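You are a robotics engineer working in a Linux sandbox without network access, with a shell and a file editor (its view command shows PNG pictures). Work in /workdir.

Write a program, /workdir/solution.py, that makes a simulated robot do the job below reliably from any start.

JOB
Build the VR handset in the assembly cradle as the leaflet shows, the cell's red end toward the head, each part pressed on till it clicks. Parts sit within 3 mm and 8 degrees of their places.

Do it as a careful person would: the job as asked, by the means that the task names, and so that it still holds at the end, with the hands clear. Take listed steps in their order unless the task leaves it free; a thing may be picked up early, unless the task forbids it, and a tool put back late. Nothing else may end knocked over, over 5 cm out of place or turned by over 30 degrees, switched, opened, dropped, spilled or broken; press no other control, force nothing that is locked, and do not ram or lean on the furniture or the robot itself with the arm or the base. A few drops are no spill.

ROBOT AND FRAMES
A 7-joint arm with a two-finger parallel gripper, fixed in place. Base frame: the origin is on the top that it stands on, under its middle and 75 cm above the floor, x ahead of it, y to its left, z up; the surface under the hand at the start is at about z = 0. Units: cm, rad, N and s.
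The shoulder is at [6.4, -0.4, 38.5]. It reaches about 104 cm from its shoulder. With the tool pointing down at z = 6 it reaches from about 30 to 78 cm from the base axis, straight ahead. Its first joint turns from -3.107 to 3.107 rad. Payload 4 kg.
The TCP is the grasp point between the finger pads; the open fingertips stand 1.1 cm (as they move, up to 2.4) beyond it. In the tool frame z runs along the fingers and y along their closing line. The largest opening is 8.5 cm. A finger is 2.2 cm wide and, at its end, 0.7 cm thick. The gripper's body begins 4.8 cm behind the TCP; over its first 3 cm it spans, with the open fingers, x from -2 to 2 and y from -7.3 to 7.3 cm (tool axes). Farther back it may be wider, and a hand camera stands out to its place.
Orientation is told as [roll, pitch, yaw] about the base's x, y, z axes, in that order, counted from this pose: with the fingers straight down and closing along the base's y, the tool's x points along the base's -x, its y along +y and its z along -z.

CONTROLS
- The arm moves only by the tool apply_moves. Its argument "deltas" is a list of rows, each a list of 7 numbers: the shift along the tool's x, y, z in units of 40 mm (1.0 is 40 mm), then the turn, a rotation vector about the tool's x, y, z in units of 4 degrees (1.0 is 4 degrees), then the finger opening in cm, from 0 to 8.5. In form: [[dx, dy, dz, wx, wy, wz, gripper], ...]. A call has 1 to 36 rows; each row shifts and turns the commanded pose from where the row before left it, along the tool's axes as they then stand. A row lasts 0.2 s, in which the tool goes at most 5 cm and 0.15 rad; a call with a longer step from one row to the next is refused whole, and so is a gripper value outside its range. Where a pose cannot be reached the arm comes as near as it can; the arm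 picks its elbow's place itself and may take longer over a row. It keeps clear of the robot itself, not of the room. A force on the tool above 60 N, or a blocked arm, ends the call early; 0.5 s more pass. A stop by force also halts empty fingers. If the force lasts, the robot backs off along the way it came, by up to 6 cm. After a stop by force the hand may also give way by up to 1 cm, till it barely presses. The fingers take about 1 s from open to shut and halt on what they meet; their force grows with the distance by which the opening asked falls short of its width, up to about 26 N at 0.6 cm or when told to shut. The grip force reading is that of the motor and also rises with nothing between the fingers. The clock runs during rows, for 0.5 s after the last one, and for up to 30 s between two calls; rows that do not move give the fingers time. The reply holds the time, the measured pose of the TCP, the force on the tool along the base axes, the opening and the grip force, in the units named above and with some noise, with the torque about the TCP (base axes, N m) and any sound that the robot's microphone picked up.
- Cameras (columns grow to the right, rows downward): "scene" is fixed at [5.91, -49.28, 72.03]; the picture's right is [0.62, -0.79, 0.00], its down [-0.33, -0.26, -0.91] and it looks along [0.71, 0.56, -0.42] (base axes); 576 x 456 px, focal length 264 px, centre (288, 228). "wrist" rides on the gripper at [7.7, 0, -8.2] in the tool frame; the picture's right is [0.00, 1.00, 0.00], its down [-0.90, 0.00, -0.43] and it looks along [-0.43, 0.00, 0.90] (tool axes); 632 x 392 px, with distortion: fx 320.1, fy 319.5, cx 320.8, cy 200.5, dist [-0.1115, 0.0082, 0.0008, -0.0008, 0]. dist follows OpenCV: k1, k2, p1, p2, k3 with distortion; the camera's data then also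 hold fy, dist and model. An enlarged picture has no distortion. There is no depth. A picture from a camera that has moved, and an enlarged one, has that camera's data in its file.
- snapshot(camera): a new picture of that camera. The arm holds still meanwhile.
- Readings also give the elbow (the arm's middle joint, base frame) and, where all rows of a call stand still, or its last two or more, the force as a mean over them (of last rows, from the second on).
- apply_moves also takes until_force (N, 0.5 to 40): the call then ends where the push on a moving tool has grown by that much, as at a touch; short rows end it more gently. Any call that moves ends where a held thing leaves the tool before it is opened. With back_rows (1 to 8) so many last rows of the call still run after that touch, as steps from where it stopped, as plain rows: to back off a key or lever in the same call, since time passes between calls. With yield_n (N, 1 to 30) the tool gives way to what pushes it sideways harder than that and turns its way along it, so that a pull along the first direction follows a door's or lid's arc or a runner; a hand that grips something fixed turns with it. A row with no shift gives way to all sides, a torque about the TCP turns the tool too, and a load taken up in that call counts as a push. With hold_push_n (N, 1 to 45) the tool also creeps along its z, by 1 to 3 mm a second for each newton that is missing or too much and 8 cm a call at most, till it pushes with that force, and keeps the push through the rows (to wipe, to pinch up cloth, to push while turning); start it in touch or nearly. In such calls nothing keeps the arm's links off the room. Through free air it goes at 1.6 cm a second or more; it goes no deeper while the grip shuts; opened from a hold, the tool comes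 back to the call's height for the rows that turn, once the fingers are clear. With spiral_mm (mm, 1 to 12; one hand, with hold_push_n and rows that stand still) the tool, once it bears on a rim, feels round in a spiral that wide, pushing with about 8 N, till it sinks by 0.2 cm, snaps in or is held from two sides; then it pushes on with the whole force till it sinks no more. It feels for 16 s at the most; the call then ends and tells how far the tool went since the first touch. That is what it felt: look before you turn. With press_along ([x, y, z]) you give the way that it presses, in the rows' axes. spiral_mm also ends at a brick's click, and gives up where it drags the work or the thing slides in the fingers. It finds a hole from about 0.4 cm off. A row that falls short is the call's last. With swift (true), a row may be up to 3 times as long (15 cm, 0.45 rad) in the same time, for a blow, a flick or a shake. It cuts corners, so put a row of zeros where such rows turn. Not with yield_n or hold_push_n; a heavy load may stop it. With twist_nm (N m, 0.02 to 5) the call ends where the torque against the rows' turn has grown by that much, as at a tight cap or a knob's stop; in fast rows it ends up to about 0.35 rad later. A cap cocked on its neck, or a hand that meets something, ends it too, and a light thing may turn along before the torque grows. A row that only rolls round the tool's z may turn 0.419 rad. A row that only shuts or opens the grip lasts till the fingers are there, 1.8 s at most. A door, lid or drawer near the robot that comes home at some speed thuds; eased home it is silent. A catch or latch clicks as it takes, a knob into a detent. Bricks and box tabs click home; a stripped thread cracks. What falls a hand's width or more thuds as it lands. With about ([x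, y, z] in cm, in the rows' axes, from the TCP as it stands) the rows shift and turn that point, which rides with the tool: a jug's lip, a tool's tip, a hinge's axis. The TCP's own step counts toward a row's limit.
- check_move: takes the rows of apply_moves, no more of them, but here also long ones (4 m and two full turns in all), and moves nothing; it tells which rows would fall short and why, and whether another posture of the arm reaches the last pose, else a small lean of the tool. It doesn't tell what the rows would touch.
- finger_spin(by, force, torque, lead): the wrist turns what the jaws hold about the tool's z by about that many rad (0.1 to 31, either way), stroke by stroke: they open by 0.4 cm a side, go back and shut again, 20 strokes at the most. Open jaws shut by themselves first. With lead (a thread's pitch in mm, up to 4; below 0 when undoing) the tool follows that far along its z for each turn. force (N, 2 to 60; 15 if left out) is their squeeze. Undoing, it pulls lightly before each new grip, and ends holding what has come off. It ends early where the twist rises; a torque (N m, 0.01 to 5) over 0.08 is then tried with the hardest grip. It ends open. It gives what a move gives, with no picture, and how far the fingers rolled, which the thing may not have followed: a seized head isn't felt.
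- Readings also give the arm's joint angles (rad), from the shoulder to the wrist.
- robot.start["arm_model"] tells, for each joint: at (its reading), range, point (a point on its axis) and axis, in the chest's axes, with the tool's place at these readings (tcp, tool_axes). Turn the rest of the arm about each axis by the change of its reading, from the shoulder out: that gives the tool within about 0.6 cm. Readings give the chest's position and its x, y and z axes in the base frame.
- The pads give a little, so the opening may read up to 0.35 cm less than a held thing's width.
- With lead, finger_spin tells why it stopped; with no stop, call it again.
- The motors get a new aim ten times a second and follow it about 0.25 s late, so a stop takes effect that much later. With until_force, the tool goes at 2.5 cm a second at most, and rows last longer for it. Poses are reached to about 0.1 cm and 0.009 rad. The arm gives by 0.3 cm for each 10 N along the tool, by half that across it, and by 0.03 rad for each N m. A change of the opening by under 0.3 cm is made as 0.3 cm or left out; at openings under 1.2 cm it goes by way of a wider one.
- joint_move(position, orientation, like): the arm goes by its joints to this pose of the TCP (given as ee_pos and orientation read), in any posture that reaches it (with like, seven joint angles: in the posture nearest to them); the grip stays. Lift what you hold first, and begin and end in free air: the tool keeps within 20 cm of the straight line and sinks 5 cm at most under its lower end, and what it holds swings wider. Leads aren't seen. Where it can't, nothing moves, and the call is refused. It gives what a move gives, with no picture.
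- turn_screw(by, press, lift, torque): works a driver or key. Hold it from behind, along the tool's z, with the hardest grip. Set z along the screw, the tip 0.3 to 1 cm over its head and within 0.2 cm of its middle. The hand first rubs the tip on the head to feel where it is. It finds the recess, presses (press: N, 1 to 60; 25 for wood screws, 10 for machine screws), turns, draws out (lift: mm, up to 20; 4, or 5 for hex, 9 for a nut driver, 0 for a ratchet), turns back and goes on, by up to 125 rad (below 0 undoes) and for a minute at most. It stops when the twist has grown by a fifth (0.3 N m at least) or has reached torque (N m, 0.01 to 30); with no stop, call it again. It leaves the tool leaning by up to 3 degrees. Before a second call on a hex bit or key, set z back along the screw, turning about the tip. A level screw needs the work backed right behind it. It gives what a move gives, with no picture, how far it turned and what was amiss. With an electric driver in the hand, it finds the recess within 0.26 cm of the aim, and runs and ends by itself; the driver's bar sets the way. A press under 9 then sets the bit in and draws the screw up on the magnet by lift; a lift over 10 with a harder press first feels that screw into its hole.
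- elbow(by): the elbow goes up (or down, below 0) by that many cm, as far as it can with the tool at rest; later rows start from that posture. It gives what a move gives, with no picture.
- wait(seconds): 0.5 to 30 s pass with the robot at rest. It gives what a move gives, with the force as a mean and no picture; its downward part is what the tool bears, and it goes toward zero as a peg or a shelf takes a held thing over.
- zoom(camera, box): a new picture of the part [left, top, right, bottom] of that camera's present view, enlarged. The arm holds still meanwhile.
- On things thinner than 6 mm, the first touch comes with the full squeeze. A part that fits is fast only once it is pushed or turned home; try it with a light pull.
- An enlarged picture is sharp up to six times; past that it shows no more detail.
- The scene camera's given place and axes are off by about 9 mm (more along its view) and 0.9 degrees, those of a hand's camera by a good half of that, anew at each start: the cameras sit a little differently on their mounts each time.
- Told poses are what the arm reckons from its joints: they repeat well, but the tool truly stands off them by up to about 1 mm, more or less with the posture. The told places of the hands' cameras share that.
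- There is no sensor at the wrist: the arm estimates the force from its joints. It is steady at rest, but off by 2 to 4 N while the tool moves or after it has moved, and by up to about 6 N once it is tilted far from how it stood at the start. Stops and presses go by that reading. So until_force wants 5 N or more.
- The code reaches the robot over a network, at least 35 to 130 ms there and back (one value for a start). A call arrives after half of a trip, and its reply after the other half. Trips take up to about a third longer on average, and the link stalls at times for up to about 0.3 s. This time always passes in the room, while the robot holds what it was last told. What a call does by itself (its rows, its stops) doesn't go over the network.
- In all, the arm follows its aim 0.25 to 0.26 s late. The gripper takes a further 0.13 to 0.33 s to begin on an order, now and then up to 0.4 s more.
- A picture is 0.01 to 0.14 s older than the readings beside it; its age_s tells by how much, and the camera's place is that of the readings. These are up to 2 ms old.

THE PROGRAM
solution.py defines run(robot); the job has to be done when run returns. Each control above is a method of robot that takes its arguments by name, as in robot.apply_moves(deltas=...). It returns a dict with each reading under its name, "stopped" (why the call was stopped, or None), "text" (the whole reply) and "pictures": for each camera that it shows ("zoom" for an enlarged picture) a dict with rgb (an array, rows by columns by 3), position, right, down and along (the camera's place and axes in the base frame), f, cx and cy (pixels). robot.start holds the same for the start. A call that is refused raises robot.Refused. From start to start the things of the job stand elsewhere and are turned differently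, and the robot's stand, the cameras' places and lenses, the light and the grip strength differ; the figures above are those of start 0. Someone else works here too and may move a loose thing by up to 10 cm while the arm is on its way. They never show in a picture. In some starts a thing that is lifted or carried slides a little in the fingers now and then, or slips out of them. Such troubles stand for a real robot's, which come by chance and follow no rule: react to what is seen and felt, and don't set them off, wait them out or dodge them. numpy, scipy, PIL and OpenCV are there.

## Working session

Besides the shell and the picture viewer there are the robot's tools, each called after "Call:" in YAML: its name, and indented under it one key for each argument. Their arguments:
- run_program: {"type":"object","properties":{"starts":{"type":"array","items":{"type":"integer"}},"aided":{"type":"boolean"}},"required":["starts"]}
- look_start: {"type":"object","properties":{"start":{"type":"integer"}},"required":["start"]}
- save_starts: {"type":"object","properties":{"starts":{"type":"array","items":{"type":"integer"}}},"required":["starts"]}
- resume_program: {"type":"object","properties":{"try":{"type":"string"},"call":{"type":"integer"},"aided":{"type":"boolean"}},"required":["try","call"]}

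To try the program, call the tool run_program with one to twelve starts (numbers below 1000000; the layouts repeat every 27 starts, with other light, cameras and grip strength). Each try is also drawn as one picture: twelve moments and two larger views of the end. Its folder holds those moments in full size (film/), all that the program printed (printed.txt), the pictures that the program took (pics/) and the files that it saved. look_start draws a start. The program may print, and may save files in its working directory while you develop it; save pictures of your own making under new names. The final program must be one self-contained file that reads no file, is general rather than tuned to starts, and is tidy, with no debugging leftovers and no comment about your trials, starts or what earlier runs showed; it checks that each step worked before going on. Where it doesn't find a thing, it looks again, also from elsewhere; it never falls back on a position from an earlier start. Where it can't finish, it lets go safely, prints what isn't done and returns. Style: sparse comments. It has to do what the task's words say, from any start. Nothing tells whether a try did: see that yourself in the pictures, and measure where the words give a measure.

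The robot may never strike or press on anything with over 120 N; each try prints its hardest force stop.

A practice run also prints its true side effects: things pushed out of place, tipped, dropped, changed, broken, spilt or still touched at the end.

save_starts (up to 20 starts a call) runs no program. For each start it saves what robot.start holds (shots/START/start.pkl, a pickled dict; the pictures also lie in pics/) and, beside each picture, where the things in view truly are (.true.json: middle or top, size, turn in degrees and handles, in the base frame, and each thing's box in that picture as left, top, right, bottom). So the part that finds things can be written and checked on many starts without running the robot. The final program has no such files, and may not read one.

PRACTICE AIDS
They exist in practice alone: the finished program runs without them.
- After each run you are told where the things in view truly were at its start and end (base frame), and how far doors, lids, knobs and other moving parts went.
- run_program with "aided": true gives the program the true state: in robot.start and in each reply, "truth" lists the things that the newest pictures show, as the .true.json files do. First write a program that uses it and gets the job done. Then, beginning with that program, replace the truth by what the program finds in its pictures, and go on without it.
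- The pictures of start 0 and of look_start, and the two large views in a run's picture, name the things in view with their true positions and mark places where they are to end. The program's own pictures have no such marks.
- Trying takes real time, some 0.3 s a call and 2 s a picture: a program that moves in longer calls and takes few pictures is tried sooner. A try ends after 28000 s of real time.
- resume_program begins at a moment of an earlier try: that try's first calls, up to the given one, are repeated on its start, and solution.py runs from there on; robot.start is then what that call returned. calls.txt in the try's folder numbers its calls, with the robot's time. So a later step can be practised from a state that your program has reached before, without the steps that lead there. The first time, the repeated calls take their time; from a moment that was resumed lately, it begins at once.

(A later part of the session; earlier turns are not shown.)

```bash
cd /workdir && cat src/a_geom.py src/b_models.py
```

```text
"""Builds the VR handset in its cradle, guided by edge models fitted to hand camera pictures."""
import collections
import contextlib
import functools
import itertools
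import math
from dataclasses import dataclass, replace
from math import pi

import cv2
import numpy as np
from scipy import fft
from scipy.spatial import ConvexHull
from scipy.spatial.transform import Rotation


# ---------------------------------------------------------------- poses (4x4, cm)

def pose(at=(0, 0, 0), turn=(0, 0, 0)):
    T = np.eye(4)
    T[:3, :3] = cv2.Rodrigues(np.array(turn, float))[0]
    T[:3, 3] = at
    return T


def flat(x=0.0, y=0.0, z=0.0, yaw=0.0):
    return pose((x, y, z), (0, 0, yaw))


def inv(T):
    out = np.eye(4)
    out[:3, :3] = T[:3, :3].T
    out[:3, 3] = -T[:3, :3].T @ T[:3, 3]
    return out


def apply(T, points):
    return np.asarray(points, float) @ T[:3, :3].T + T[:3, 3]


def rotvec(T):
    return Rotation.from_matrix(T[:3, :3]).as_rotvec()


def twist(T):
    return np.r_[T[:3, 3], rotvec(T)]


def heading(T):
    return math.atan2(T[1, 0], T[0, 0])


def tilt(T):
    return math.acos(np.clip(T[2, 2], -1, 1))


def wrap(angle):
    return (angle + pi) % (2 * pi) - pi


def norm(v):
    return np.linalg.norm(v, axis=-1)


def unit(v):
    return v / np.maximum(norm(v), 1e-9)[..., None]


# ---------------------------------------------------------------- shapes

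def rect(x0, x1, y0, y1, z, radii=0.0):
    points = []
    corners = [(x1, y1, -1, -1), (x0, y1, 1, -1), (x0, y0, 1, 1), (x1, y0, -1, 1)]
    for k, ((x, y, sx, sy), r) in enumerate(zip(corners, np.broadcast_to(radii, 4))):
        for a in (k + np.linspace(0, 1, 4 if r else 1)) * pi / 2:
            points.append((x + r * (sx + math.cos(a)), y + r * (sy + math.sin(a)), z))
    return np.array(points)


def square(half, z, x=0.0, y=0.0, radius=0.0):
    return rect(x - half, x + half, y - half, y + half, z, radius)


def circle(r, z, x=0.0, y=0.0, n=24):
    a = np.arange(n) * 2 * pi / n
    return np.c_[x + r * np.cos(a), y + r * np.sin(a), np.full(n, float(z))]


def prism(ring, z):
    return np.vstack([ring, np.c_[ring[:, :2], np.full(len(ring), z)]])


def box(x0, x1, y0, y1, z0, z1):
    return prism(rect(x0, x1, y0, y1, z0), z1)


class Solid:
    """A convex piece of a thing. With edges=False it only hides and obstructs."""

    def __init__(self, colour, *rings, edges=True):
        self.colour = colour
        self.points = np.vstack(rings)
        self.hull = ConvexHull(self.points)
        self.planes = np.unique(self.hull.equations.round(5), axis=0)
        self.edges = edges

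    def creases(self):
        normals = self.hull.equations[:, :3]
        for f, (corners, others) in enumerate(zip(self.hull.simplices, self.hull.neighbors)):
            for k, g in enumerate(others):
                if f < g and normals[f] @ normals[g] < 0.9999:
                    a, b = self.points[np.delete(corners, k)]
                    yield a, b, normals[f], normals[g]


class Model:
    """Convex pieces and drawn loops, sampled into edge points, coloured skin points and a wire frame."""

    def __init__(self, solids, loops=(), step=0.2):
        self.solids = solids
        self.planes = np.vstack([s.planes for s in solids]).astype(np.float32)
        self.firsts = np.cumsum([0] + [len(s.planes) for s in solids[:-1]])
        corners = np.vstack([s.points for s in solids])
        self.corners = corners[ConvexHull(corners).vertices]
        self.centre, self.half = (corners.min(0) + corners.max(0)) / 2, np.ptp(corners, axis=0) / 2
        self.radius = norm(corners - self.centre).max()
        self._sample_edges(loops, step)
        self._sample_skin(step)
        self.plain = set(self.skin) == {"black"}
        wires = [np.linspace(a, b, int(norm(b - a) / step / 2) + 2) for s in solids for a, b, _, _ in s.creases()]
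        self.wires = np.unique(np.vstack(wires).round(3), axis=0)

    def _sample_edges(self, loops, step):
        up = np.array([0.0, 0.0, 1.0])
        segments = [c for s in self.solids if s.edges for c in s.creases()]
        segments += [(a, b, up, -up) for loop in loops for a, b in zip(loop, np.roll(loop, -1, 0))]
        rows = []
        for a, b, left, right in segments:
            n = int(norm(b - a) / step + 0.7)
            rows += [np.r_[a + (b - a) * (k + 0.5) / n, unit(b - a), left, right] for k in range(n)]
        self.points, self.tangents, self.left, self.right = np.split(np.reshape(rows, (-1, 12)), 4, axis=1)
        self.sharp = (self.left * self.right).sum(1) < 0.84

    def _sample_skin(self, step):
        rng = np.random.default_rng(0)
        by_colour = {}
        for s in self.solids:
            tri = s.points[s.hull.simplices]
            area = norm(np.cross(tri[:, 1] - tri[:, 0], tri[:, 2] - tri[:, 0])) / 2
            n = min(int(area.sum() / (1.6 * step) ** 2) + 1, 1500)
            faces = np.searchsorted(np.cumsum(area), (np.arange(n) + 0.5) / n * area.sum())
            points = (tri[faces] * rng.dirichlet([1, 1, 1], n)[:, :, None]).sum(1)
            by_colour.setdefault(s.colour, []).append(points[self.distance(points) > -0.003])
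        self.skin = {colour: rng.permutation(np.vstack(points))[:150] for colour, points in by_colour.items() if colour}

    def distance(self, points):
        """A lower bound of each point's distance from the model; negative inside."""
        d = np.float32(points) @ self.planes[:, :3].T + self.planes[:, 3]
        return np.maximum.reduceat(d, self.firsts, axis=1).min(1)

    def nearest(self, points):
        """The distance to the nearest of the points, as far as it is under 3 cm."""
        close = points[(abs(points - self.centre) - self.half).max(1) < 3]
        return min(float(self.distance(close).min()), 3.0) if len(close) else 3.0

    def hides(self, eye, points, grow=-0.004):
        """Which of the points lie behind the model as seen from the eye (model frame)."""
        start = self.planes[:, :3] @ np.float32(eye) + self.planes[:, 3] - np.float32(grow)
        rate = np.float32(points - eye) @ self.planes[:, :3].T
        rate[rate == 0] = 1e-9
        t = -start / rate
        enter = np.maximum.reduceat(np.where(rate < 0, t, 0), self.firsts, axis=1)
        leave = np.minimum.reduceat(np.where(rate > 0, t, 1), self.firsts, axis=1)
        return (np.maximum(enter, 0) < np.minimum(leave, 1)).any(1)

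    def outline(self, eye):
        """Indices of the edge points that show from the eye; of an all black thing, only its silhouette."""
        sight = self.points - eye
        rim = (self.left * sight).sum(1) * (self.right * sight).sum(1) < 0
        ids = np.flatnonzero(self.sharp | rim)
        return ids[~self.hides(eye, self.points[ids] + sight[ids] * self.plain)]


def gap(a, A, b, B):
    """The room between model a at pose A and model b at pose B, up to 3 cm."""
    between = inv(A) @ B
    if a.distance(apply(between, [b.centre]))[0] > b.radius + 3:
        return 3.0
    if b.distance(apply(inv(between), [a.centre]))[0] > a.radius + 3:
        return 3.0
    return min(a.nearest(apply(between, b.wires)), b.nearest(apply(inv(between), a.wires)))


def lowest(model, T):
    return apply(T, model.corners)[:, 2].min()


def grounded(model, T):
    return flat(z=-lowest(model, T)) @ T


# ---------------------------------------------------------------- the things of the job
# A part's origin is under its middle; once fitted, its x points from the head to the handle's end.

def cradle_shape():
    plate = [rect(-9.15 + d, 9.15 - d, -4.5 + d, 4.5 - d, z, 0.2)
             for d, z in ((0, 0.15), (0, 0.41), (0.03, 0.51), (0.1, 0.575), (0.2, 0.6))]
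    solids = [Solid(None, *plate), Solid(None, box(-11.33, 11.33, -1.2, 1.2, 0, 0.28))]
    stop = np.vstack([box(0, 0.74, -0.7, 0.7, 0.6, 1.19), rect(0.3, 0.74, -0.7, 0.7, 1.61)])
    for s in (1, -1):
        solids.append(Solid(None, prism(circle(0.45, 0.28, 10.35 * s, 0, 8), 0.6), edges=False))
        for x, y, yaw in ((7.61 * s, 0, (1 - s) * pi / 2), (-4.65, 2.96 * s, s * pi / 2), (6.34, 1.86 * s, s * pi / 2)):
            solids.append(Solid("orange", apply(flat(x, y, 0, yaw), stop)))
    return solids, []


def shell_shape():
    head, handle = rect(-7.55, -1.75, -2.9, 2.9, 0, 0.58), rect(-1.75, 7.55, -1.8, 1.8, 0, (0.62, 0, 0, 0.62))
    solids = [Solid("shade", prism(ring, 0.35), edges=False) for ring in (head, handle)]
    walls = [(-7.54, -7.2, -2.5, 2.5), (-2.1, -1.76, -2.5, 2.5), (-2, -1.35, -1.7, 1.7), (7.15, 7.54, -1.4, 1.4)]
    foot = np.vstack([head, handle[5:], handle[:5]])
    plus = [apply(flat(-0.7, 0, 0.38, k * pi / 2), [(0.07, -0.07, 0), (0.4, -0.07, 0), (0.4, 0.07, 0)]) for k in range(4)]
    loops = [foot, foot + (0, 0, 1.7), square(2.54, 1.7, -4.65, 0, 0.2), rect(-1.34, 7.135, -1.44, 1.44, 1.7, 0.2),
             np.vstack(plus), rect(5.9, 6.7, -0.07, 0.07, 0.38)]
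    for s in (1, -1):
        walls += [(-7.15, -2.15, 2.55 * s, 2.89 * s), (-2, 7.15, 1.45 * s, 1.79 * s)]
        solids += [Solid("shade", prism(circle(0.355, 0.3, x, 1.6 * s, 12), 1.2)) for x in (-6.36, -2.95)]
        solids.append(Solid("shade", box(2.75 + 2.57 * s, 2.75 + 2.82 * s, -0.4, 0.4, 0.3, 1.9), edges=False))
        loops += [rect(x - 0.305, x + 0.305, 0.87 * s, 1.045 * s, 1.68) for x in (1.15, 4.35)]
    return solids + [Solid("pale", box(*wall, 0, 1.69), edges=False) for wall in walls], loops


def board_shape():
    solids = [Solid("green", prism(square(2.14, 0), 0.16)), Solid("black", box(-1, -0.2, 1.3, 1.9, 0.16, 0.26))]
    solids += [Solid("black", apply(flat(-1, 0, 0, k * pi / 2), box(0.85, 1, -1, 1, 0.16, 0.46)), edges=False)
               for k in range(4)]
    loops = [square(half, z, -1) for half in (0.845, 1.0) for z in (0.16, 0.46)]
    loops += [rect(x - 0.08, x + 0.08, -1.81, -1.47, 0.26) for x in (-1.02, -0.72, -0.42, -0.12)]
    for s in (1, -1):
        solids.append(Solid("black", prism(square(0.59, 0.16, 1.1, s), 0.565)))
        solids.append(Solid("shade", prism(square(0.353, 0.565, 1.1, s), 1.13), square(0.2, 1.32, 1.1, s)))
        loops += [circle(0.217, 0.16, -1.72, 1.61 * s, 10)] + [square(0.11, 0.165, x, s / 2) for x in (-1.5, -1, -0.5)]
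    return solids, loops


def module_shape():
    solids = [Solid("metal", prism(square(0.8, 0), 1.12)),
              Solid("black", prism(square(0.63, 1.1), 1.13), edges=False),
              Solid("black", prism(circle(0.366, 1.12, n=12), 1.75)),
              Solid("black", prism(circle(0.205, 1.75, n=12), 2.21), circle(0.1, 2.39, n=12))]
    panel = [(0.81, y, z) for y, z in ((-0.505, 0.21), (0.505, 0.21), (0.505, 0.98), (-0.505, 0.98))]
    return solids, [square(0.63, 1.13)] + [apply(flat(yaw=k * pi / 2), panel) for k in range(4)]


def key_shape():
    socket = square(0.39, -0.005)
    body = Solid("teal", square(0.635, 0), square(0.651, 1.78), square(0.53, 1.9))
    return [body, Solid("hole", prism(socket, 0.1), edges=False)], [socket]


def plate_shape():
    solids = [Solid("pale", prism(square(2.9, 0.4, radius=0.52), 1.8)),
              Solid("shade", prism(square(2.45, 0), 0.4), edges=False)]
    holes = [circle(0.612, 1.805, -1, 0, 12)] + [square(0.736, 1.805, 1.1, s, 0.08) for s in (1, -1)]
    return solids + [Solid("hole", prism(hole, 1.7), edges=False) for hole in holes], holes


def cap_shape():
    rings = [circle(r, z) for r, z in ((0.77, 0.69), (0.86, 0.73), (0.905, 0.82), (0.905, 1.36), (0.85, 1.49),
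                                       (0.7, 1.56))]
    return [Solid("black", prism(circle(0.55, 0), 0.75)), Solid("black", *rings)], []


def cell_shape():
    lying = pose((0, 0, 0.7), (0, pi / 2, 0))
    pieces = ((None, 0.25, -2.5, -2.325), ("red", 0.68, -2.325, -1.085), ("black", 0.68, -1.085, 2.5))
    return [Solid(colour, apply(lying, prism(circle(r, a), b))) for colour, r, a, b in pieces], []


def cover_shape():
    solids = [Solid("pale", prism(rect(-4.6, 4.6, -1.79, 1.79, 0.4, (0.6, 0, 0, 0.6)), 1.47)),
              Solid("shade", box(-4.15, 4.15, -1.35, 1.35, 0, 0.4), edges=False)]
    stripes = [rect(x - 0.094, x + 0.094, -1.695, 1.695, 1.53) for x in (2.215, 2.715, 3.215)]
    return solids + [Solid("stripe", prism(stripe, 1.45), edges=False) for stripe in stripes], stripes


def rest_shape():
    pieces = [(-6.5, 6.5, -3, 3, 0, 0.3), (-5.1, -2.3, -1.4, 1.4, 0.3, 1.5), (2.2, 5, 0.7, 1, 0.3, 1),
              (2.2, 5, -1, -0.7, 0.3, 1)]
    return [Solid("wood", box(*piece)) for piece in pieces], []


def leaflet_shape():
    sheet = Solid("paper", rect(-21, 21, -5.95, -5.65, 0.05), rect(-21, 21, 1.8, 2.1, 28.45))
    return [sheet, Solid(None, rect(-21, 21, -5.6, 5.9, 0), rect(-20, 20, 1, 1.1, 24), edges=False)], []


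def binders_shape():
    return [Solid("blue", box(-1.1, 1.1, -11.1, 11.1, 0.8, 17.6)),
            Solid(None, box(1.2, 26, -11, 11, 0.8, 17.5), edges=False),
            Solid("wood", box(-3.2, 25.2, -9, 9, 0, 0.8)),
            Solid("wood", box(-3, -1.3, 5.6, 7.6, 0.8, 5)), Solid("wood", box(-3, -1.3, -7.6, -5.6, 0.8, 5))], []


def stand_shape():
    return [Solid("grey", prism(circle(12.5, 11, n=48), 12)), Solid(None, prism(circle(4, 0), 11), edges=False)], []


def pedestal_shape():
    pieces = [box(-12, 12.2, -13, 21.6, 6.4, 10.6), prism(circle(11, 0), 6.4), prism(circle(3.2, 10, -5.8, 16.8, 8), 90)]
    return [Solid(None, piece, edges=False) for piece in pieces], []
```

```bash
cd /workdir && cat src/c_view.py src/d_arm.py
```

```text
# ---------------------------------------------------------------- pictures

def sample(image, uv):
    uv = np.float32(uv)
    return cv2.remap(image, uv[..., 0], uv[..., 1], cv2.INTER_LINEAR, borderMode=cv2.BORDER_REPLICATE)


class View:
    """An undistorted picture of the hand camera, with the tool's pose when it was taken."""

    def __init__(self, picture, tool, optics):
        self.rgb = np.float32(picture["rgb"])
        self.size = np.array(self.rgb.shape[1::-1])
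        self.told_f = picture["f"]
        self.middle = np.array([picture["cx"], picture["cy"]]) - 0.5
        self.tool, self.optics = tool, optics
        self.smooth = cv2.GaussianBlur(self.rgb, (0, 0), 0.8)
        self.blockers = []

    @property
    def camera(self):
        return self.tool @ self.optics.mount

    @property
    def eye(self):
        return self.camera[:3, 3]

    @property
    def f(self):
        return self.told_f * self.optics.zoom

    def pixels(self, in_camera):
        return in_camera[..., :2] / np.maximum(in_camera[..., 2:], 0.1) * self.f + self.middle

    def project(self, points):
        return self.pixels(apply(inv(self.camera), points))

    def onto(self, uv, z):
        """Where the sight lines through these pixels meet the height z."""
        xy = (np.asarray(uv, float) - self.middle) / self.f
        rays = xy @ self.camera[:3, :2].T + self.camera[:3, 2]
        return self.eye + rays * ((z - self.eye[2]) / np.minimum(rays[..., 2:], -1e-3))

    def inside(self, uv, margin=2):
        return ((uv > margin) & (uv < self.size - 1 - margin)).all(-1)

    def blocked(self, points, others=()):
        hidden = np.zeros(len(points), bool)
        for model, T, grow in [*self.blockers, *others]:
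            eye, ends = apply(inv(T), self.eye), apply(inv(T), points)
            near = norm(np.cross(unit(ends - eye), model.centre - eye)) < model.radius + 1
            hidden[near] |= model.hides(eye, ends[near], grow)
        return hidden

    def expected(self, model, T, others=(), most=700):
        """The visible edge points of a model: in its own frame, in pixels, and their normals."""
        to_camera = inv(self.camera) @ T
        ids = model.outline(inv(to_camera)[:3, 3])
        ids = ids[self.inside(self.pixels(apply(to_camera, model.points[ids])))]
        ids = ids[~self.blocked(apply(T, model.points[ids]), others)]
        if len(ids) > most:
            ids = ids[np.linspace(0, len(ids) - 1, most).astype(int)]
        points = model.points[ids]
        placed = apply(to_camera, points)
        uv = self.pixels(placed)
        along = self.pixels(apply(to_camera, points + 0.01 * model.tangents[ids])) - uv
        keep = norm(along) * placed[:, 2] / self.f > 0.0025
        return points[keep], uv[keep], unit(along[keep])[:, ::-1] * (1, -1)

    def edges_near(self, uv, normals, reach):
        """For each point, the offset along its normal to the likeliest edge, and that edge's strength."""
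        half = int(reach) + 3
        offsets = np.arange(-half, half + 1.0)
        line = uv[:, None] + offsets[:, None] * normals[:, None]
        side = (normals[:, ::-1] * (1, -1))[:, None]
        profile = sum(sample(self.smooth, line + k * side) for k in (-2, 0, 2)) / 3
        slope = norm(profile[:, 2:] - profile[:, :-2])
        before, here, after = slope[:, :-2], slope[:, 1:-1], slope[:, 2:]
        ratio = here / (4 + 0.06 * profile[:, 2:-2].mean(2))
        strength = ratio ** 2 / (1 + ratio ** 2) * ((here >= before) & (here > after))
        best = (strength * ratio ** 0.25 * np.exp(-(offsets[2:-2] / reach) ** 2)).argmax(1)
        at = np.arange(len(uv)), best
        bend = np.maximum(2 * here[at] - before[at] - after[at], 1e-6)
        return offsets[2:-2][best] + np.clip((after[at] - before[at]) / (2 * bend), -0.5, 0.5), strength[at]

    def match(self, model, T, reach, others=()):
        """Pairs the model's visible edge points with picture edges at most `reach` cm away."""
        points, uv, normals = self.expected(model, T, others)
        if len(points) < 8:
            return None
        pixels = max(1.5, reach * self.f / norm(T[:3, 3] - self.eye))
        offsets, strength = self.edges_near(uv, normals, pixels)
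        return Match(self, points, uv + offsets[:, None] * normals, normals, strength, pixels)


class Match:
    def __init__(self, view, points, found, normals, strength, reach):
        self.view, self.points, self.found, self.normals, self.strength = view, points, found, normals, strength
        self.scale = max(0.7, reach / 2.5)

    def misses(self, to_camera, zoom=1.0):
        uv = self.view.pixels(apply(to_camera, self.points) * (zoom, zoom, 1))
        return ((uv - self.found) * self.normals).sum(1) / self.scale


def robust_fit(misses, strength, x, spread):
    """Gauss-Newton steps on edge misses, with x drawn toward zero as its spread says."""
    for _ in range(3):
        r = misses(x)
        J = np.array([(misses(x + 1e-5 * e) - r) / 1e-5 for e in np.eye(len(x))]).T
        w = 0.4 * (strength / (1 + r * r)) ** 2
        prior = 1 / np.square(spread)
        x = x - np.linalg.solve(J.T @ (J * w[:, None]) + np.diag(prior), J.T @ (w * r) + prior * x)
    return x


def refine(views, model, start, spread, reaches=(0.3, 0.2, 0.12, 0.08, 0.06), others=(), axes=np.eye(4)):
    """Fits a model's pose to the pictures. Returns it with the share of its edges that were found."""
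    pivot = axes.copy()
    pivot[:3, 3] = apply(start, model.centre)
    rest = inv(pivot) @ start

    def moved(x):
        return pivot @ pose(x[:3], x[3:]) @ rest

    def misses(x):
        T = moved(x)
        return np.concatenate([m.misses(inv(m.view.camera) @ T) for m in matches])

    x = np.zeros(6)
    for reach in reaches:
        matches = [m for m in (view.match(model, moved(x), reach, others) for view in views) if m]
        if not matches:
            return start, 0.0
        strength = np.concatenate([m.strength for m in matches])
        x = robust_fit(misses, strength, x, spread)
    return moved(x), float(np.mean(np.minimum(1.5 * strength, 1) / (1 + misses(x) ** 4)))


# ---------------------------------------------------------------- the robot

FLIP = np.diag([-1.0, 1.0, -1.0, 1.0])
OPEN = 8.5
HAND_LENGTH = 30.95
STIFFNESS = 22


class Setback(Exception):
    """A step went wrong in a way that a new look and another try may mend."""


def down(x=0.0, y=0.0, z=0.0, yaw=0.0):
    return flat(x, y, z, yaw) @ FLIP


def raised(T, height):
    return flat(z=height) @ T


def fingertip(width):
    """How far the fingertips stand beyond the TCP at this opening."""
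    return math.sqrt(5.71 ** 2 - (width / 2 - 0.58) ** 2) - 3.284


def finger_solids(width):
    y, z = width / 2, fingertip(width)
    outlines = [(1.1, [(y, z), (y + 0.72, z), (y + 0.72, z - 3.75), (y, z - 3.75)]),
                (0.75, [(y + 0.7, z - 0.55), (y + 1.35, z - 0.55), (y + 2.2, z - 4), (y + 0.7, z - 4)]),
                (1.4, [(y + 0.2, z - 3.7), (y + 1.6, z - 3.4), (y + 3.1, z - 4.4), (6.5 + width / 20, -6.3 - width / 5),
                       (6.3, -7.6 - width / 4.5), (3, -9.3), (y + 0.2, z - 5)]),
                (2.0, [(y + 0.1, z - 4.1), (y + 1.3, z - 4.1), (2, -8.7), (0.7, -8.7)])]
    return [Solid(None, [(x, side * a, b) for a, b in outline for x in (-half, half)], edges=False)
            for half, outline in outlines for side in (1, -1)]


@functools.cache
def finger_model(width):
    return Model(finger_solids(width), step=0.8)


@functools.cache
def hand_model(width):
    camera = [(x, y, z) for x, z in ((3.7, -12.9), (3.7, -11.6), (6.3, -9), (8.8, -7.9), (9.9, -10.3), (7.5, -11.6))
              for y in (-1.35, 1.35)]
    body = [prism(circle(3.85, -10.1, n=16), -24), prism(circle(4.8, -24, n=12), -35), box(-2, 2, -4.1, 4.1, -10.1, -4.8),
            box(0, 7.9, -4.6, 4.6, -16.9, -14), box(-5.5, -3, -1.65, 1.65, -12.1, -8.2), camera]
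    return Model(finger_solids(width) + [Solid(None, piece, edges=False) for piece in body], step=0.8)


class Arm:
    """Sends rows, and keeps count of the commanded pose from which they start."""

    def __init__(self, robot):
        self.robot = robot
        joints = np.array(robot.start["arm_model"]["point"]) + robot.start["chest position"]
        self.axis = joints[0, :2]
        self.shoulder = np.r_[self.axis, joints[1, 2]]
        self.grip = OPEN
        self.clicked = False
        self.read(robot.start)
        self.aim = self.tool

    def read(self, reply):
        self.tool = pose(reply["ee_pos"], Rotation.from_euler("xyz", reply["orientation"]).as_rotvec()) @ FLIP
        self.joints = np.array(reply["joint angles"])
        self.width = reply["gripper_width"]
        self.stopped = reply["stopped"]
        self.listen(reply)

    def listen(self, reply):
        self.clicked |= "snap" in (reply.get("heard") or "")

    def polar(self, T):
        """Reach, bearing, height, the hand's spin against the bearing, and its lean."""
        x, y = T[:2, 3] - self.axis
        bearing = math.atan2(y, x)
        upright = T @ FLIP
        lean = unit(np.cross((0, 0, 1), upright[:3, 2])) * tilt(upright)
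        spin = wrap(heading(pose(turn=-lean) @ upright) - bearing - pi)
        return np.r_[math.hypot(x, y), bearing, T[2, 3], spin, apply(flat(yaw=-bearing), lean)[:2]]

    def cartesian(self, polar):
        reach, bearing, z, spin, *lean = polar
        return flat(*self.axis, z, bearing) @ pose((reach, 0, 0), (*lean, 0)) @ down(yaw=spin + pi)

    def strain(self, T):
        """How awkward a pose is for the arm: 0 at ease, infinite where it can't be reached."""
        reach, bearing, _, spin, *_ = self.polar(T)
        wrist = apply(T, (0, 0, -HAND_LENGTH)) - self.shoulder
        stretch = norm(wrist)
        if not (24.5 < stretch < 72.3 and abs(spin) < 2.9 and abs(bearing) < 2.2 and norm(wrist[:2]) > 18):
            return math.inf
        return (max(abs(spin) - 1.7, 0) ** 2 + max(stretch - 69, 27 - stretch, 0) ** 2 / 5
                + 0.05 * abs(spin))

    def way(self, start, goal, step=4.0):
        """Poses from start to goal, round the base and within the wrist's range."""
        a, b = self.polar(start), self.polar(goal)
        if abs(a[3] - self.polar(self.aim)[3]) < 0.5 and a[3] * self.joints[6] < -4:
            a[3] += math.copysign(2 * pi, self.joints[6])
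        d = b - a
        length = norm((d[0], d[1] * max(a[0], b[0]), d[2]))
        turn = abs(d[1] + d[3]) + norm(d[4:]) + abs(d[1]) * max(norm(a[4:]), norm(b[4:]))
        n = math.ceil(max(length / step, turn / 0.135, 0.5))
        return [self.cartesian(a + d * k / n) for k in range(1, n + 1)]

    def send(self, poses, **options):
        """Follows the poses, one a row. Tells whether the arm got through all of them."""
        for first in range(0, len(poses), 36):
            chunk = poses[first:first + 36]
            steps = [twist(inv(a) @ b) for a, b in zip([self.aim] + chunk, chunk)]
            rows = [[*(s[:3] / 4).tolist(), *(np.degrees(s[3:]) / 4).tolist(), float(self.grip)] for s in steps]
            self.read(self.robot.apply_moves(deltas=rows, **options))
            if self.stopped:
                self.aim = self.tool
                return False
            self.aim = chunk[-1]
        return True

    def go(self, *goals, step=4.0):
        """Moves through free air, with a pause at each goal."""
        legs = [self.way(a, b, step) for a, b in zip((self.aim, *goals), goals)]
        if not self.send([T for leg in legs for T in leg + leg[-1:]]):
            raise Setback(self.stopped)
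        error = twist(inv(self.aim) @ self.tool)
        if norm(error[:3]) > 0.8 or norm(error[3:]) > 0.06:
            self.aim = self.tool
            raise Setback("the arm fell short of a pose")
        slack = np.repeat((0.06, 0.006), 3)
        error -= 0.8 * np.clip(error, -slack, slack)
        self.aim = self.aim @ pose(error[:3], error[3:])

    def feel(self, goal, force=6, step=0.2):
        """Creeps straight toward the goal until something is touched. Returns the way that was left."""
        left = goal[:3, 3] - self.aim[:3, 3]
        slow = pose(-unit(left) * min(norm(left), 1.2)) @ goal
        self.send(self.way(self.aim, slow, 0.5) + self.way(slow, goal, step), until_force=force)
        return norm(goal[:3, 3] - self.tool[:3, 3])

    def spiral(self, force):
        """Feels round for the hole under what is held, and pushes it in."""
        rows = [[0.0] * 6 + [self.grip]] * 2
        self.read(self.robot.apply_moves(deltas=rows, hold_push_n=force, spiral_mm=4, press_along=(-self.aim[2, :3]).tolist()))
        self.aim = self.tool

        self.grip = min(opening, OPEN)
        self.send([self.aim])

    def raise_elbow(self):
        if abs(self.joints[2]) > 0.6:
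            self.read(self.robot.elbow(by=25))
            self.aim = self.tool

    def straight_wrist(self, bearing):
        """A pose in which the hand is in line with the forearm."""
        return self.cartesian((33.3, bearing, 20, self.polar(self.aim)[3], 0, -0.34))

    def unwind(self):
        """From such a pose, rolls the forearm back to the middle of its range."""
        _, bearing, _, spin, *_ = self.polar(self.aim)
        orientation = Rotation.from_matrix((self.aim @ FLIP)[:3, :3]).as_euler("xyz")
        with contextlib.suppress(self.robot.Refused):
            self.read(self.robot.joint_move(position=self.aim[:3, 3].tolist(), orientation=orientation.tolist(),
                                            like=[float(bearing), 0.3, 0, 2.5, 0, 0, float(spin)]))
            self.aim = self.tool


class Camera:
    """The hand camera, whose true place on its mount is worked out from pictures of the cradle."""

    def __init__(self, arm):
        self.arm = arm
        self.lens = arm.robot.snapshot(camera="wrist")["pictures"]["wrist"]
        self.size = np.array(self.lens["rgb"].shape[1::-1])
        axes = np.column_stack([self.lens[axis] for axis in ("right", "down", "along")])
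        self.told = inv(arm.tool) @ pose(self.lens["position"], Rotation.from_matrix(axes).as_rotvec())
        self.mount, self.zoom = self.told, 1.0
        self.desk = np.median(self.lens["rgb"], axis=(0, 1))

    def pixels(self, tool, points):
        seen = apply(inv(tool @ self.mount), points)
        xy = np.clip(seen[:, :2] / np.maximum(seen[:, 2:], 1), -1.3, 1.3)
        r2 = (xy ** 2).sum(1, keepdims=True)
        k1, k2 = self.lens["dist"][:2]
        return xy * (1 + k1 * r2 + k2 * r2 * r2) * self.lens["f"] + (self.lens["cx"], self.lens["cy"])

    def shoot(self, points=None):
        """A picture enlarged to these points, or of the whole view."""
        low, high = np.zeros(2), self.size
        if points is not None:
            uv = np.clip(self.pixels(self.arm.tool, points), 0, self.size)
            span = self.size * np.clip(((np.ptp(uv, axis=0) + 12) / self.size).max(), 1 / 6, 1)
            low = np.clip((uv.min(0) + uv.max(0) - span) / 2, 0, self.size - span)
            high = low + span
        reply = self.arm.robot.zoom(camera="wrist", box=[int(v) for v in (*low, *high)])
        self.arm.listen(reply)
        view = View(reply["pictures"]["zoom"], self.arm.tool, self)
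        view.blockers.append((finger_model(round(self.arm.width, 1)), self.arm.tool, 0.08))
        return view

    def calibrate(self, views, model, start):
        """Fits the mount and the lens together with the pose of a thing seen from several sides."""
        def unpack(x):
            return self.told @ pose(x[:3], x[3:6]), 1 + x[6], start @ flat(*x[7:])

        def misses(x):
            mount, zoom, T = unpack(x)
            return np.concatenate([m.misses(inv(m.view.tool @ mount) @ T, zoom / self.zoom) for m in matches])

        x = np.zeros(11)
        spread = [0.5] * 3 + [0.01] * 3 + [0.005, 2, 2, 0.01, 0.1]
        loose = [settle(view, model, start)[1] for view in views]
        for reach in (0.1, 0.1, 0.06, 0.04, 0.03):
            matches = [m for m in (view.match(model, T, reach) for view, T in zip(views, loose)) if m]
            for softness in (100, 10, 3, 1) if not x.any() else (1,):
                x = robust_fit(lambda y: misses(y) / softness, np.concatenate([m.strength for m in matches]), x, spread)
            self.mount, self.zoom, T = unpack(x)
            loose = [T] * len(views)
        return T
```

```bash
cd /workdir && cat src/e_search.py src/f_desk.py
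```

```text
# ---------------------------------------------------------------- finding things

# Ranges of brightness, of red over green and of blue over green, as logarithms against the desk's.
COLOURS = {
    "pale": ((-0.4, 1), (-0.2, 0), (0.06, 0.2)),
    "shade": ((-0.7, 1), (-0.2, 0.01), (0, 0.2)),
    "black": ((-3, -0.85), (-0.45, 0.1), (-0.1, 0.3)),
    "hole": ((-3, -0.4), (-0.6, 0.05), (-0.05, 0.25)),
    "metal": ((-1, 1), (-0.25, 0), (0.01, 0.5)),
    "green": ((-1, -0.1), (-1, -0.2), (-0.4, 0.04)),
    "teal": ((-1.3, 0), (-1.2, -0.25), (-0.01, 0.2)),
    "red": ((-1.5, -0.3), (0.35, 1.5), (-0.08, 0.15)),
    "orange": ((-1.2, 0.2), (0.25, 0.9), (-1.2, -0.25)),
    "stripe": ((-0.6, 0.3), (-0.8, -0.18), (0.04, 0.25)),
    "wood": ((-0.8, 0.2), (0.06, 0.3), (-0.5, -0.12)),
    "paper": ((-0.5, 1), (-0.2, 0), (0.03, 0.2)),
    "grey": ((-0.4, 0.6), (-0.2, 0), (0.04, 0.2)),
    "blue": ((-2, 0), (-1.5, -0.15), (0.35, 1.5)),
}


def ramp(x, zero, one):
    return np.clip((x - zero) / (one - zero), 0, 1)


def likeness(colour, rgb, desk):
    """How well each row of pixels passes for the named colour."""
    r, g, b = np.moveaxis(np.log((rgb + 6) / (desk + 6)), -1, 0)
    share = 1
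    for value, (low, high), soft in zip((g, r - g, b - g), COLOURS[colour], (0.3, 0.08, 0.05)):
        share = share * ramp(value, low - soft, low) * ramp(value, high + soft, high)
    return 0.15 + 0.85 * ramp(share.mean(-1), 0, 0.6)


def resemblance(view, model, T, others=()):
    """Rates how much of the model is in sight at this pose, and whether its colours are right."""
    eye = apply(inv(T), view.eye)

    def in_sight(points):
        points = apply(T, points)
        uv = view.project(points[~view.blocked(points, others)])
        return uv[view.inside(uv)]

    outline = model.points[model.outline(eye)]
    score = ramp(len(in_sight(outline)) / min(len(outline), 350), 0.1, 0.45)
    for colour, skin in model.skin.items():
        uv = in_sight(skin[~model.hides(eye, skin)])
        if len(uv) > 3:
            score *= likeness(colour, sample(view.smooth, uv[None]), view.optics.desk)[0]
    return score


def best_fit(views, model, starts, spread, reaches=(0.3, 0.2, 0.12, 0.08, 0.06), others=(), axes=np.eye(4)):
    """Refines from each start. Returns the best rating, from 0 to 1, and its pose."""
    fits = [(0.0, None)]
    for start in starts:
        T, support = refine(views, model, start, spread, reaches, others, axes)
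        fits.append((support * max(resemblance(view, model, T, others) for view in views), T))
    return max(fits[::-1], key=lambda fit: fit[0])


def held_fit(view, model, held, width):
    """The rating and the pose in the hand of a gripped thing; by edges alone, as it is in the hand's shadow."""
    pinch = view.tool @ flat(z=fingertip(width) - 0.4)
    rest = inv(pinch) @ view.tool @ held

    def attempt(x, z, pitch, sliding, turning):
        spread = (0.12, 0.05, 0.3 if sliding else 0.008, 0.005, 0.15 if turning else 0.008, 0.001 if model.plain else 0.02)
        T, support = refine([view], model, pinch @ pose((x, 0, z), (0, pitch, 0)) @ rest, spread, axes=view.tool)
        slip = twist(inv(pinch) @ T @ inv(rest))
        doubt = 0.03 * (sliding + turning) + norm(slip * (0.3, 0.3, 0.08 if slip[2] > 0 else 0.4, 0.4, 0.4, 0.4))
        return support - doubt, inv(view.tool) @ T

    fits = [attempt(x, 0, 0, False, False) for x in (0, -0.15, 0.15)]
    if max(rating for rating, _ in fits) < 0.88:
        for x, z in itertools.product((0, -0.3, 0.3), (0, 0.35, 0.7)):
            fits += [attempt(x, z, 0, True, False)] + [attempt(x, z, pitch, True, True) for pitch in (-0.2, 0, 0.2)]
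    return max(fits, key=lambda fit: fit[0])


def nudged(T, by):
    return [T] + [pose(shift) @ T for shift in circle(by, 0, n=4)]


class Ground:
    """A patch of a level plane redrawn from above, over which outlines are slid."""

    def __init__(self, view, frame, half, others=(), level=1.2):
        self.view, self.level = view, level
        native = view.f / norm(frame[:3, 3] - view.eye)
        self.scale = min(native, 14)
        self.extent = 2 * np.array(half, float)
        self.frame = flat(*frame[:2, 3], level, heading(frame)) @ flat(-half[0], -half[1])
        source = cv2.GaussianBlur(view.rgb, (0, 0), 0.6 * native / self.scale)
        self.rgb = sample(source, view.project(self.grid(self.scale)))
        coarse = self.grid(2)
        seen = view.inside(view.project(coarse)) & ~view.blocked(coarse.reshape(-1, 3), others).reshape(coarse.shape[:2])
        self.seen = cv2.resize(np.float32(seen), self.rgb.shape[1::-1]) > 0.8
        shades = np.log(self.rgb + 25)
        slope = (cv2.Sobel(shades, -1, 1, 0) + 1j * cv2.Sobel(shades, -1, 0, 1)) / 8
        power = (abs(slope) ** 2).mean(2)
        edges = (slope ** 2).mean(2) / (power + 0.014 ** 2) * (0.4 + 0.6 * power / (power + 0.05 ** 2)) * self.seen
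        self.edges = np.float32(np.dstack([edges.real, edges.imag, abs(edges)]))

    def cells(self, scale):
        return np.ceil(self.extent * scale).astype(int)

    def grid(self, scale):
        x, y = np.meshgrid(*[(np.arange(n) + 0.5) / n * e for n, e in zip(self.cells(scale), self.extent)])
        return apply(self.frame, np.dstack([x, y, 0 * x]))

    def search(self, model, stances, turns, most=4):
        """The likeliest poses of the model, among these stances turned about the vertical."""
        cells = self.cells(min(np.clip(15 / model.radius, 2.5, 9), self.scale))
        scale = cells / self.extent
        field = cv2.GaussianBlur(cv2.resize(self.edges, cells, interpolation=cv2.INTER_AREA), (0, 0), 0.8)
        field = (field[..., 0] + 1j * field[..., 1]) / (field[..., 2] + 0.35 * scale[0] / self.scale)
        shape = [fft.next_fast_len(int(n + model.radius * scale[0])) for n in field.shape]
        spectrum = fft.fft2(np.complex64(field), shape)
        eye = apply(inv(self.frame), self.view.eye)
        fine = np.array(self.rgb.shape[1::-1]) / self.extent

        def cast(points):
            return eye[:2] + (points - eye)[:, :2] * eye[2] / (eye[2] - points[:, 2:]) - self.extent / 2

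        found = []
        for stance, turn in zip(stances, turns):
            for yaw in np.linspace(0, turn, int(turn * model.radius * scale[0] / 1.9) + 1, endpoint=False):
                T = flat(*self.extent / 2, -self.level, yaw) @ stance
                own_eye = apply(inv(T), eye)
                ids = model.outline(own_eye)
                ids = ids[apply(T, model.points[ids])[:, 2] < 5]
                at = cast(apply(T, model.points[ids]))
                along = (cast(apply(T, model.points[ids] + 0.01 * model.tangents[ids])) - at) @ (100, 100j)
                stamp = np.zeros(shape, np.complex64)
                np.add.at(stamp, tuple((np.rint(at * scale).astype(int)[:, ::-1] % shape).T), -along ** 2)
                fit = fft.ifft2(spectrum * fft.fft2(stamp).conj()).real[:cells[1], :cells[0]]
                fit /= max((abs(along) ** 2).sum(), 40)
                rows, columns = np.nonzero((fit > 0.1) & (fit == cv2.dilate(fit, np.ones((5, 5)))))
                if not len(rows):
                    continue
                best = np.argsort(-fit[rows, columns])[:150]
                places, score = (np.c_[columns, rows][best] + 0.5) / scale, fit[rows, columns][best]
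                for colour, skin in model.skin.items():
                    skin = apply(T, skin[~model.hides(own_eye, skin)])
                    skin = skin[skin[:, 2] < 9]
                    if len(skin) > 3:
                        rgb = sample(self.rgb, (places[:, None] + cast(skin)) * fine - 0.5)
                        score = score * likeness(colour, rgb, self.view.optics.desk)
                found += [(score[k], flat(*places[k], -self.level, yaw) @ stance) for k in np.argsort(-score)[:most]]
        kept = []
        for score, T in sorted(found, key=lambda item: -item[0]):
            if len(kept) < most and all(norm(apply(T, model.corners) - apply(K, model.corners)).max() > 1.5 for _, K in kept):
                kept.append((score, T))
        return [(score, self.frame @ T) for score, T in kept]


def settle(view, model, guess):
    """The pose of a thing whose turn is known, but whose place may be some centimetres off."""
    ground = Ground(view, guess, (model.radius + 3, model.radius + 3))
    starts = [guess] + [T for z in (-0.9, 0, 0.9) for _, T in ground.search(model, [flat(z=z)], [0], 1)]
    return best_fit([view], model, starts, (1, 1, 0.8, 0.012, 0.012, 0.05), (0.5, 0.35, 0.25, 0.15, 0.1, 0.08))


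def desk_colour(view, cradle):
    ring = np.vstack([circle(r, 0, n=60) * (1, 0.55, 1) for r in (12, 13, 14, 15)])
    return np.median(sample(view.smooth, view.project(apply(cradle, ring))[None])[0], axis=0)


# ---------------------------------------------------------------- what is on the desk

LYING = (0.5, 0.5, 0.02, 0.002, 0.002, 0.15)
LEANING = (0.5, 0.5, 0.5, 0.2, 0.2, 0.2)


class Thing:
    """Something with a shape, which looks the same again after a turn by `period`."""

    def __init__(self, name, shape, step, period=2 * pi, margin=0.06):
        self.name, self.shape, self.period, self.margin = name, shape, period, margin
        self.model = Model(*shape(), step)
        self.tall = self.model.half[2] > 3
        self.pose = None

    @property
    def middle(self):
        return apply(self.pose, self.model.centre)


@dataclass
class Grip:
    """Where the fingertips go on a part. A grip that isn't firm only serves to move the part."""
    x: float
    y: float
    z: float
    yaw: float
    width: float
    cost: float = 0.0
    firm: bool = True


class Part(Thing):
    """A part with its seat in the cradle, the force of its click, its grips and its spots to press on."""

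    def __init__(self, name, shape, step, period, seat, click, grips, tops, falls=()):
        super().__init__(name, shape, step, period)
        self.seat, self.click, self.grips, self.tops = flat(*seat), click, grips, tops
        self.stances = [grounded(self.model, pose(turn=(0, pitch, 0)) @ pose(-self.model.centre)) for pitch in (0, *falls)]
        self.rolls = shape is cell_shape
        self.drop = 0.75 * self.rolls  # the fingers have no room in the battery bay
        self.proof = 0.64 if self.model.plain else 0.5
        self.sure = self.leans = self.fitted = False
        self.presses = 0

    def tidy(self, T):
        """The plainest of the poses that look alike."""
        if self.rolls:
            return T @ pose(self.model.centre, (-math.atan2(T[2, 1], T[2, 2]), 0, 0)) @ pose(-self.model.centre)
        if self.period == 0 and tilt(T) > 0.1:
            return T @ flat(yaw=math.atan2(T[2, 1], T[2, 0]))
        return T

    def stiffen(self, spread):
        """The spread for a fit, less the turn that a round part doesn't show."""
        return spread if self.period else (*spread[:5], 0.001)

    def squeezed(self, held, width):
        """The ways that the part may look between the fingers, which can flatten the rubber cap."""
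        yield self.model
        if self.shape is cap_shape and width < 1.7:
            squash = inv(held) @ np.diag([1, width / 1.78, 1, 1]) @ held
            yield Model([Solid(solid.colour, apply(squash, solid.points)) for solid in self.model.solids], step=0.12)

    def alike(self, T):
        return [T @ flat(yaw=yaw) for yaw in np.arange(0, 6.28, self.period or pi / 4)]


def round_grips(z, width, count, shifts=(0,), firm=9):
    return [Grip(s * math.cos(yaw), s * math.sin(yaw), z, yaw, width, s * s, abs(s) < firm)
            for yaw in np.arange(count) * pi / count for s in shifts]


def handset_parts():
    """The parts in the leaflet's order."""
    def key(name, y):
        return Part(name, key_shape, 0.12, pi / 2, (-3.55, y, 2.4), 11, round_grips(0.9, 1.3, 2, (0, 0.45, -0.45)),
                    round_grips(1.9, 0, 2), (pi / 2, pi))

    return [
        Part("lower shell", shell_shape, 0.2, 2 * pi, (0, 0, 0.6), 0,
             [Grip(-0.3, 0, 0.6, 0, 3.6), Grip(-2.75, 0, 1.0, 0, 5.8, 0.5), Grip(2.5, 0, 0.5, 0, 3.6, 1),
              Grip(-4.65, 0, 0.4, 0, 5.8, 1, False), Grip(5, 0, 0.3, 0, 3.6, 3, False)], [], (pi,)),
        Part("circuit board", board_shape, 0.2, 2 * pi, (-4.65, 0, 1.8), 14,
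             [Grip(1.1, 0, 0.65, 0, 2.7), *(Grip(1.1, y, 0.65, pi / 2, 0.7, 1, False) for y in (1, -1))],
             [Grip(-0.6, 0, 0.46, pi / 2, 0)]),
        Part("stick module", module_shape, 0.12, pi / 2, (-5.65, 0, 2.02), 18, round_grips(0.45, 1.6, 2, (0, 0.45, -0.45)),
             round_grips(2.39, 0, 2), (pi / 2,)),
        key("first key", 1), key("second key", -1),
        Part("face plate", plate_shape, 0.2, 2 * pi, (-4.65, 0, 1.9), 21, round_grips(0.7, 5.8, 2, (0, 1.4, -1.4), 1),
             [Grip(0, 0, 1.8, 0, 4.1)], (pi,)),
        Part("thumb cap", cap_shape, 0.12, 0, (-5.65, 0, 3.85), 11, round_grips(0.7, 1.8, 6), round_grips(1.56, 0, 2),
             (1.15, pi / 2, pi)),
        Part("cell", cell_shape, 0.2, 2 * pi, (2.75, 0, 1.45), 7,
             [Grip(x, 0, 0.28, 0, 1.38, abs(x), abs(x) < 1.1) for x in (0, 1, -1, 1.8, -1.8)], [Grip(0, 0, 1.38, 0, 0)]),
        Part("battery cover", cover_shape, 0.2, 2 * pi, (2.93, 0, 1.87), 19,
             [Grip(x, 0, 0.65, 0, 3.6, abs(x), abs(x) < 1.1) for x in (0, 1, -1, 2.5, -2.5)], round_grips(1.47, 0, 2), (pi,)),
    ]


class Desk:
    """What is known of the things on the desk, and the room that they leave the hand."""

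    def __init__(self):
        self.parts = handset_parts()
        self.shell = self.parts[0]
        self.caution = 1.0
        self.cradle = Thing("cradle", cradle_shape, 0.3)
        self.rest = Thing("parts rest", rest_shape, 0.3, margin=0.15)
        self.pedestal = Thing("pedestal", pedestal_shape, 1, margin=0.8)
        self.pedestal.pose = np.eye(4)
        self.fixtures = [Thing("leaflet", leaflet_shape, 0.4, 0.7, 0.7), Thing("binders", binders_shape, 0.4, 0.3, 0.7),
                         Thing("stand", stand_shape, 0.4, 0, 0.6)]

    def things(self, but=()):
        loose = [part for part in self.parts[1:] if not part.fitted]
        known = (self.pedestal, *self.fixtures, self.cradle, self.rest, self.shell, *loose)
        return [thing for thing in known if thing.pose is not None and thing not in but]

    def screens(self):
        """The things that may hide others, each with the doubt about its place."""
        tall = [(thing.model, thing.pose, 0.3) for thing in self.things() if thing.tall]
        return tall + [(self.shell.model, self.shell.pose, 0.0)] * self.shell.fitted

    def room(self, model, T, but=()):
        """For each thing near the model, the room that is left beyond its margin; None stands for the desk top."""
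        gaps = {thing: gap(model, T, thing.model, thing.pose) - self.caution * thing.margin for thing in self.things(but)}
        return {**gaps, None: lowest(model, T) - 0.1}

    def map_fixtures(self, views):
        frame = self.cradle.pose
        for thing in self.fixtures:
            others, starts = self.screens(), []
            level = thing.model.points[:, 2].min() + 1.2
            for view, aside in itertools.product(views, (-22, 0, 22)):
                tile = frame @ flat(apply(inv(frame), view.eye)[0] + aside, 10)
                ground = Ground(view, tile, (max(thing.model.half[0] + 8, 24), 30), others, level)
                starts += [T for _, T in ground.search(thing.model, [flat(yaw=-thing.period / 2)], [thing.period], 2)]
            rating, T = best_fit(views, thing.model, starts, (2, 2, *LYING[2:]), (2, 1.5, 1, 0.6, 0.4, 0.25), others)
            thing.pose = T if rating > 0.38 else None

    def recognise(self, view, thing, near, stances):
        """The best rating and pose of a thing lying about there."""
        others = self.screens()
        ground = Ground(view, flat(*near), [thing.model.radius + 1.8] * 2, others)
        starts = [T for stance in stances for _, T in ground.search(thing.model, [stance], [self.turn(thing, stance)], 2)]
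        return best_fit([view], thing.model, starts, LYING, (0.4, 0.3, 0.2, 0.12, 0.08), others)

    def triangulate(self, views, part, starts):
        """The best rating and pose of a part that may lean or lie on something, seen from several sides."""
        model, others, reaches = part.model, self.screens(), (0.5, 0.35, 0.25, 0.18, 0.12, 0.1)

        def rocked(T):
            pivot = pose(apply(T, model.centre))
            tipped = [pivot @ pose(turn=turn) @ inv(pivot) @ T for turn in circle(0.3, 0, n=4)]
            rating, T = best_fit(views, model, [T, *tipped], LEANING, reaches, others)
            return rating - 0.06 * (tilt(part.tidy(T)) > 0.75), T

        rating, T = max(map(rocked, starts), key=lambda fit: fit[0])
        for _ in range(2):
            rating, T = max((rating, T), rocked(T), key=lambda fit: fit[0])
        alike = [grounded(model, start) for start in starts if abs(tilt(start) - tilt(part.tidy(T))) < 0.3]
        level = best_fit(views, model, alike, LYING, reaches, others)
        if alike and level[0] > rating - 0.06 and self.lies_free(part, level[1], -0.15):
            return level
        return rating, raised(T, max(-lowest(model, T), 0))

    def height_at(self, point, radius):
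        """How high the low things within this radius of a point reach."""
        wires = np.vstack([apply(thing.pose, thing.model.wires) for thing in self.things() if not thing.tall])
        return wires[norm((wires - point)[:, :2]) < radius + 4, 2].max(initial=0)

    @staticmethod
    def turn(thing, stance):
        return thing.period if abs(stance[2, 2]) > 0.99 else 2 * pi

    def sightings(self, grounds, thing, stances):
        """Where the thing seems to lie in these patches, best first."""
        turns = [self.turn(thing, stance) for stance in stances]
        rough = [(score, ground.view, T) for ground in grounds for score, T in ground.search(thing.model, stances, turns, 4)]
        rough = sorted(rough, key=lambda item: -item[0])[:8]
        fits = [self.recognise(view, thing, apply(T, thing.model.centre), stances)
                for score, view, T in rough if score > max(0.05, 0.3 * rough[0][0])]
        fits = [(rating * (0.6 if self.taken(thing, T) else 1), T) for rating, T in fits if rating > 0.1]
        return sorted((fit for fit in fits if not self.is_twin(thing, fit[1])), key=lambda fit: -fit[0])

    def taken(self, thing, T):
        """Whether a small thing at this pose would lie inside another."""
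        middle = apply(T, [thing.model.centre])
        return thing.model.radius < 2 and any(
            (abs(apply(inv(other.pose), middle) - other.model.centre) < other.model.half + (0, 0, 1)).all()
            for other in self.things([thing]) if not other.tall)

    def is_twin(self, thing, T):
        middle = apply(T, thing.model.centre)
        twins = [part for part in self.parts if part.shape is thing.shape and part is not thing and part.pose is not None]
        return any(norm((twin.middle - middle)[:2]) < 1.1 for twin in twins)

    def map_parts(self, grounds):
        for thing in sorted([self.rest, *self.parts], key=lambda thing: -thing.model.radius):
            for rating, T in self.sightings(grounds, thing, [np.eye(4)])[:1]:
                thing.pose, thing.sure = T, rating > 0.45
        for part in self.parts:
            part.sure = part.sure and self.lies_free(part, part.pose)

    def lies_free(self, part, T, least=0.2):
        return all(room > least for thing, room in self.room(part.model, T, [part, *self.fixtures]).items() if thing)

    def seat_under(self, part):
        """The part's seat, if it lies in it."""
        for seat in part.alike(self.cradle.pose @ part.seat):
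            miss = inv(seat) @ part.pose
            most = (0.35, 1.0, 0.2) if part.click else (0.22, 0.2, 0.025)
            if norm(miss[:2, 3]) < most[0] and miss[2, 3] < most[1] and tilt(miss) < most[2]:
                if abs(heading(miss)) < most[2] or not part.period:
                    return seat
        return None

    def join(self, part, seat):
        """Counts the part as fitted, and from now on as one piece with the shell."""
        part.fitted, part.pose = True, seat
        solids, loops = self.shell.shape()
        for other in self.parts[1:]:
            if other.fitted:
                place, (own_solids, own_loops) = inv(self.shell.seat) @ other.seat, other.shape()
                solids += [Solid(None, apply(place, solid.points), edges=solid.edges) for solid in own_solids]
                loops += [apply(place, loop) for loop in own_loops]
        self.shell.model = Model(solids, loops, 0.17)
```

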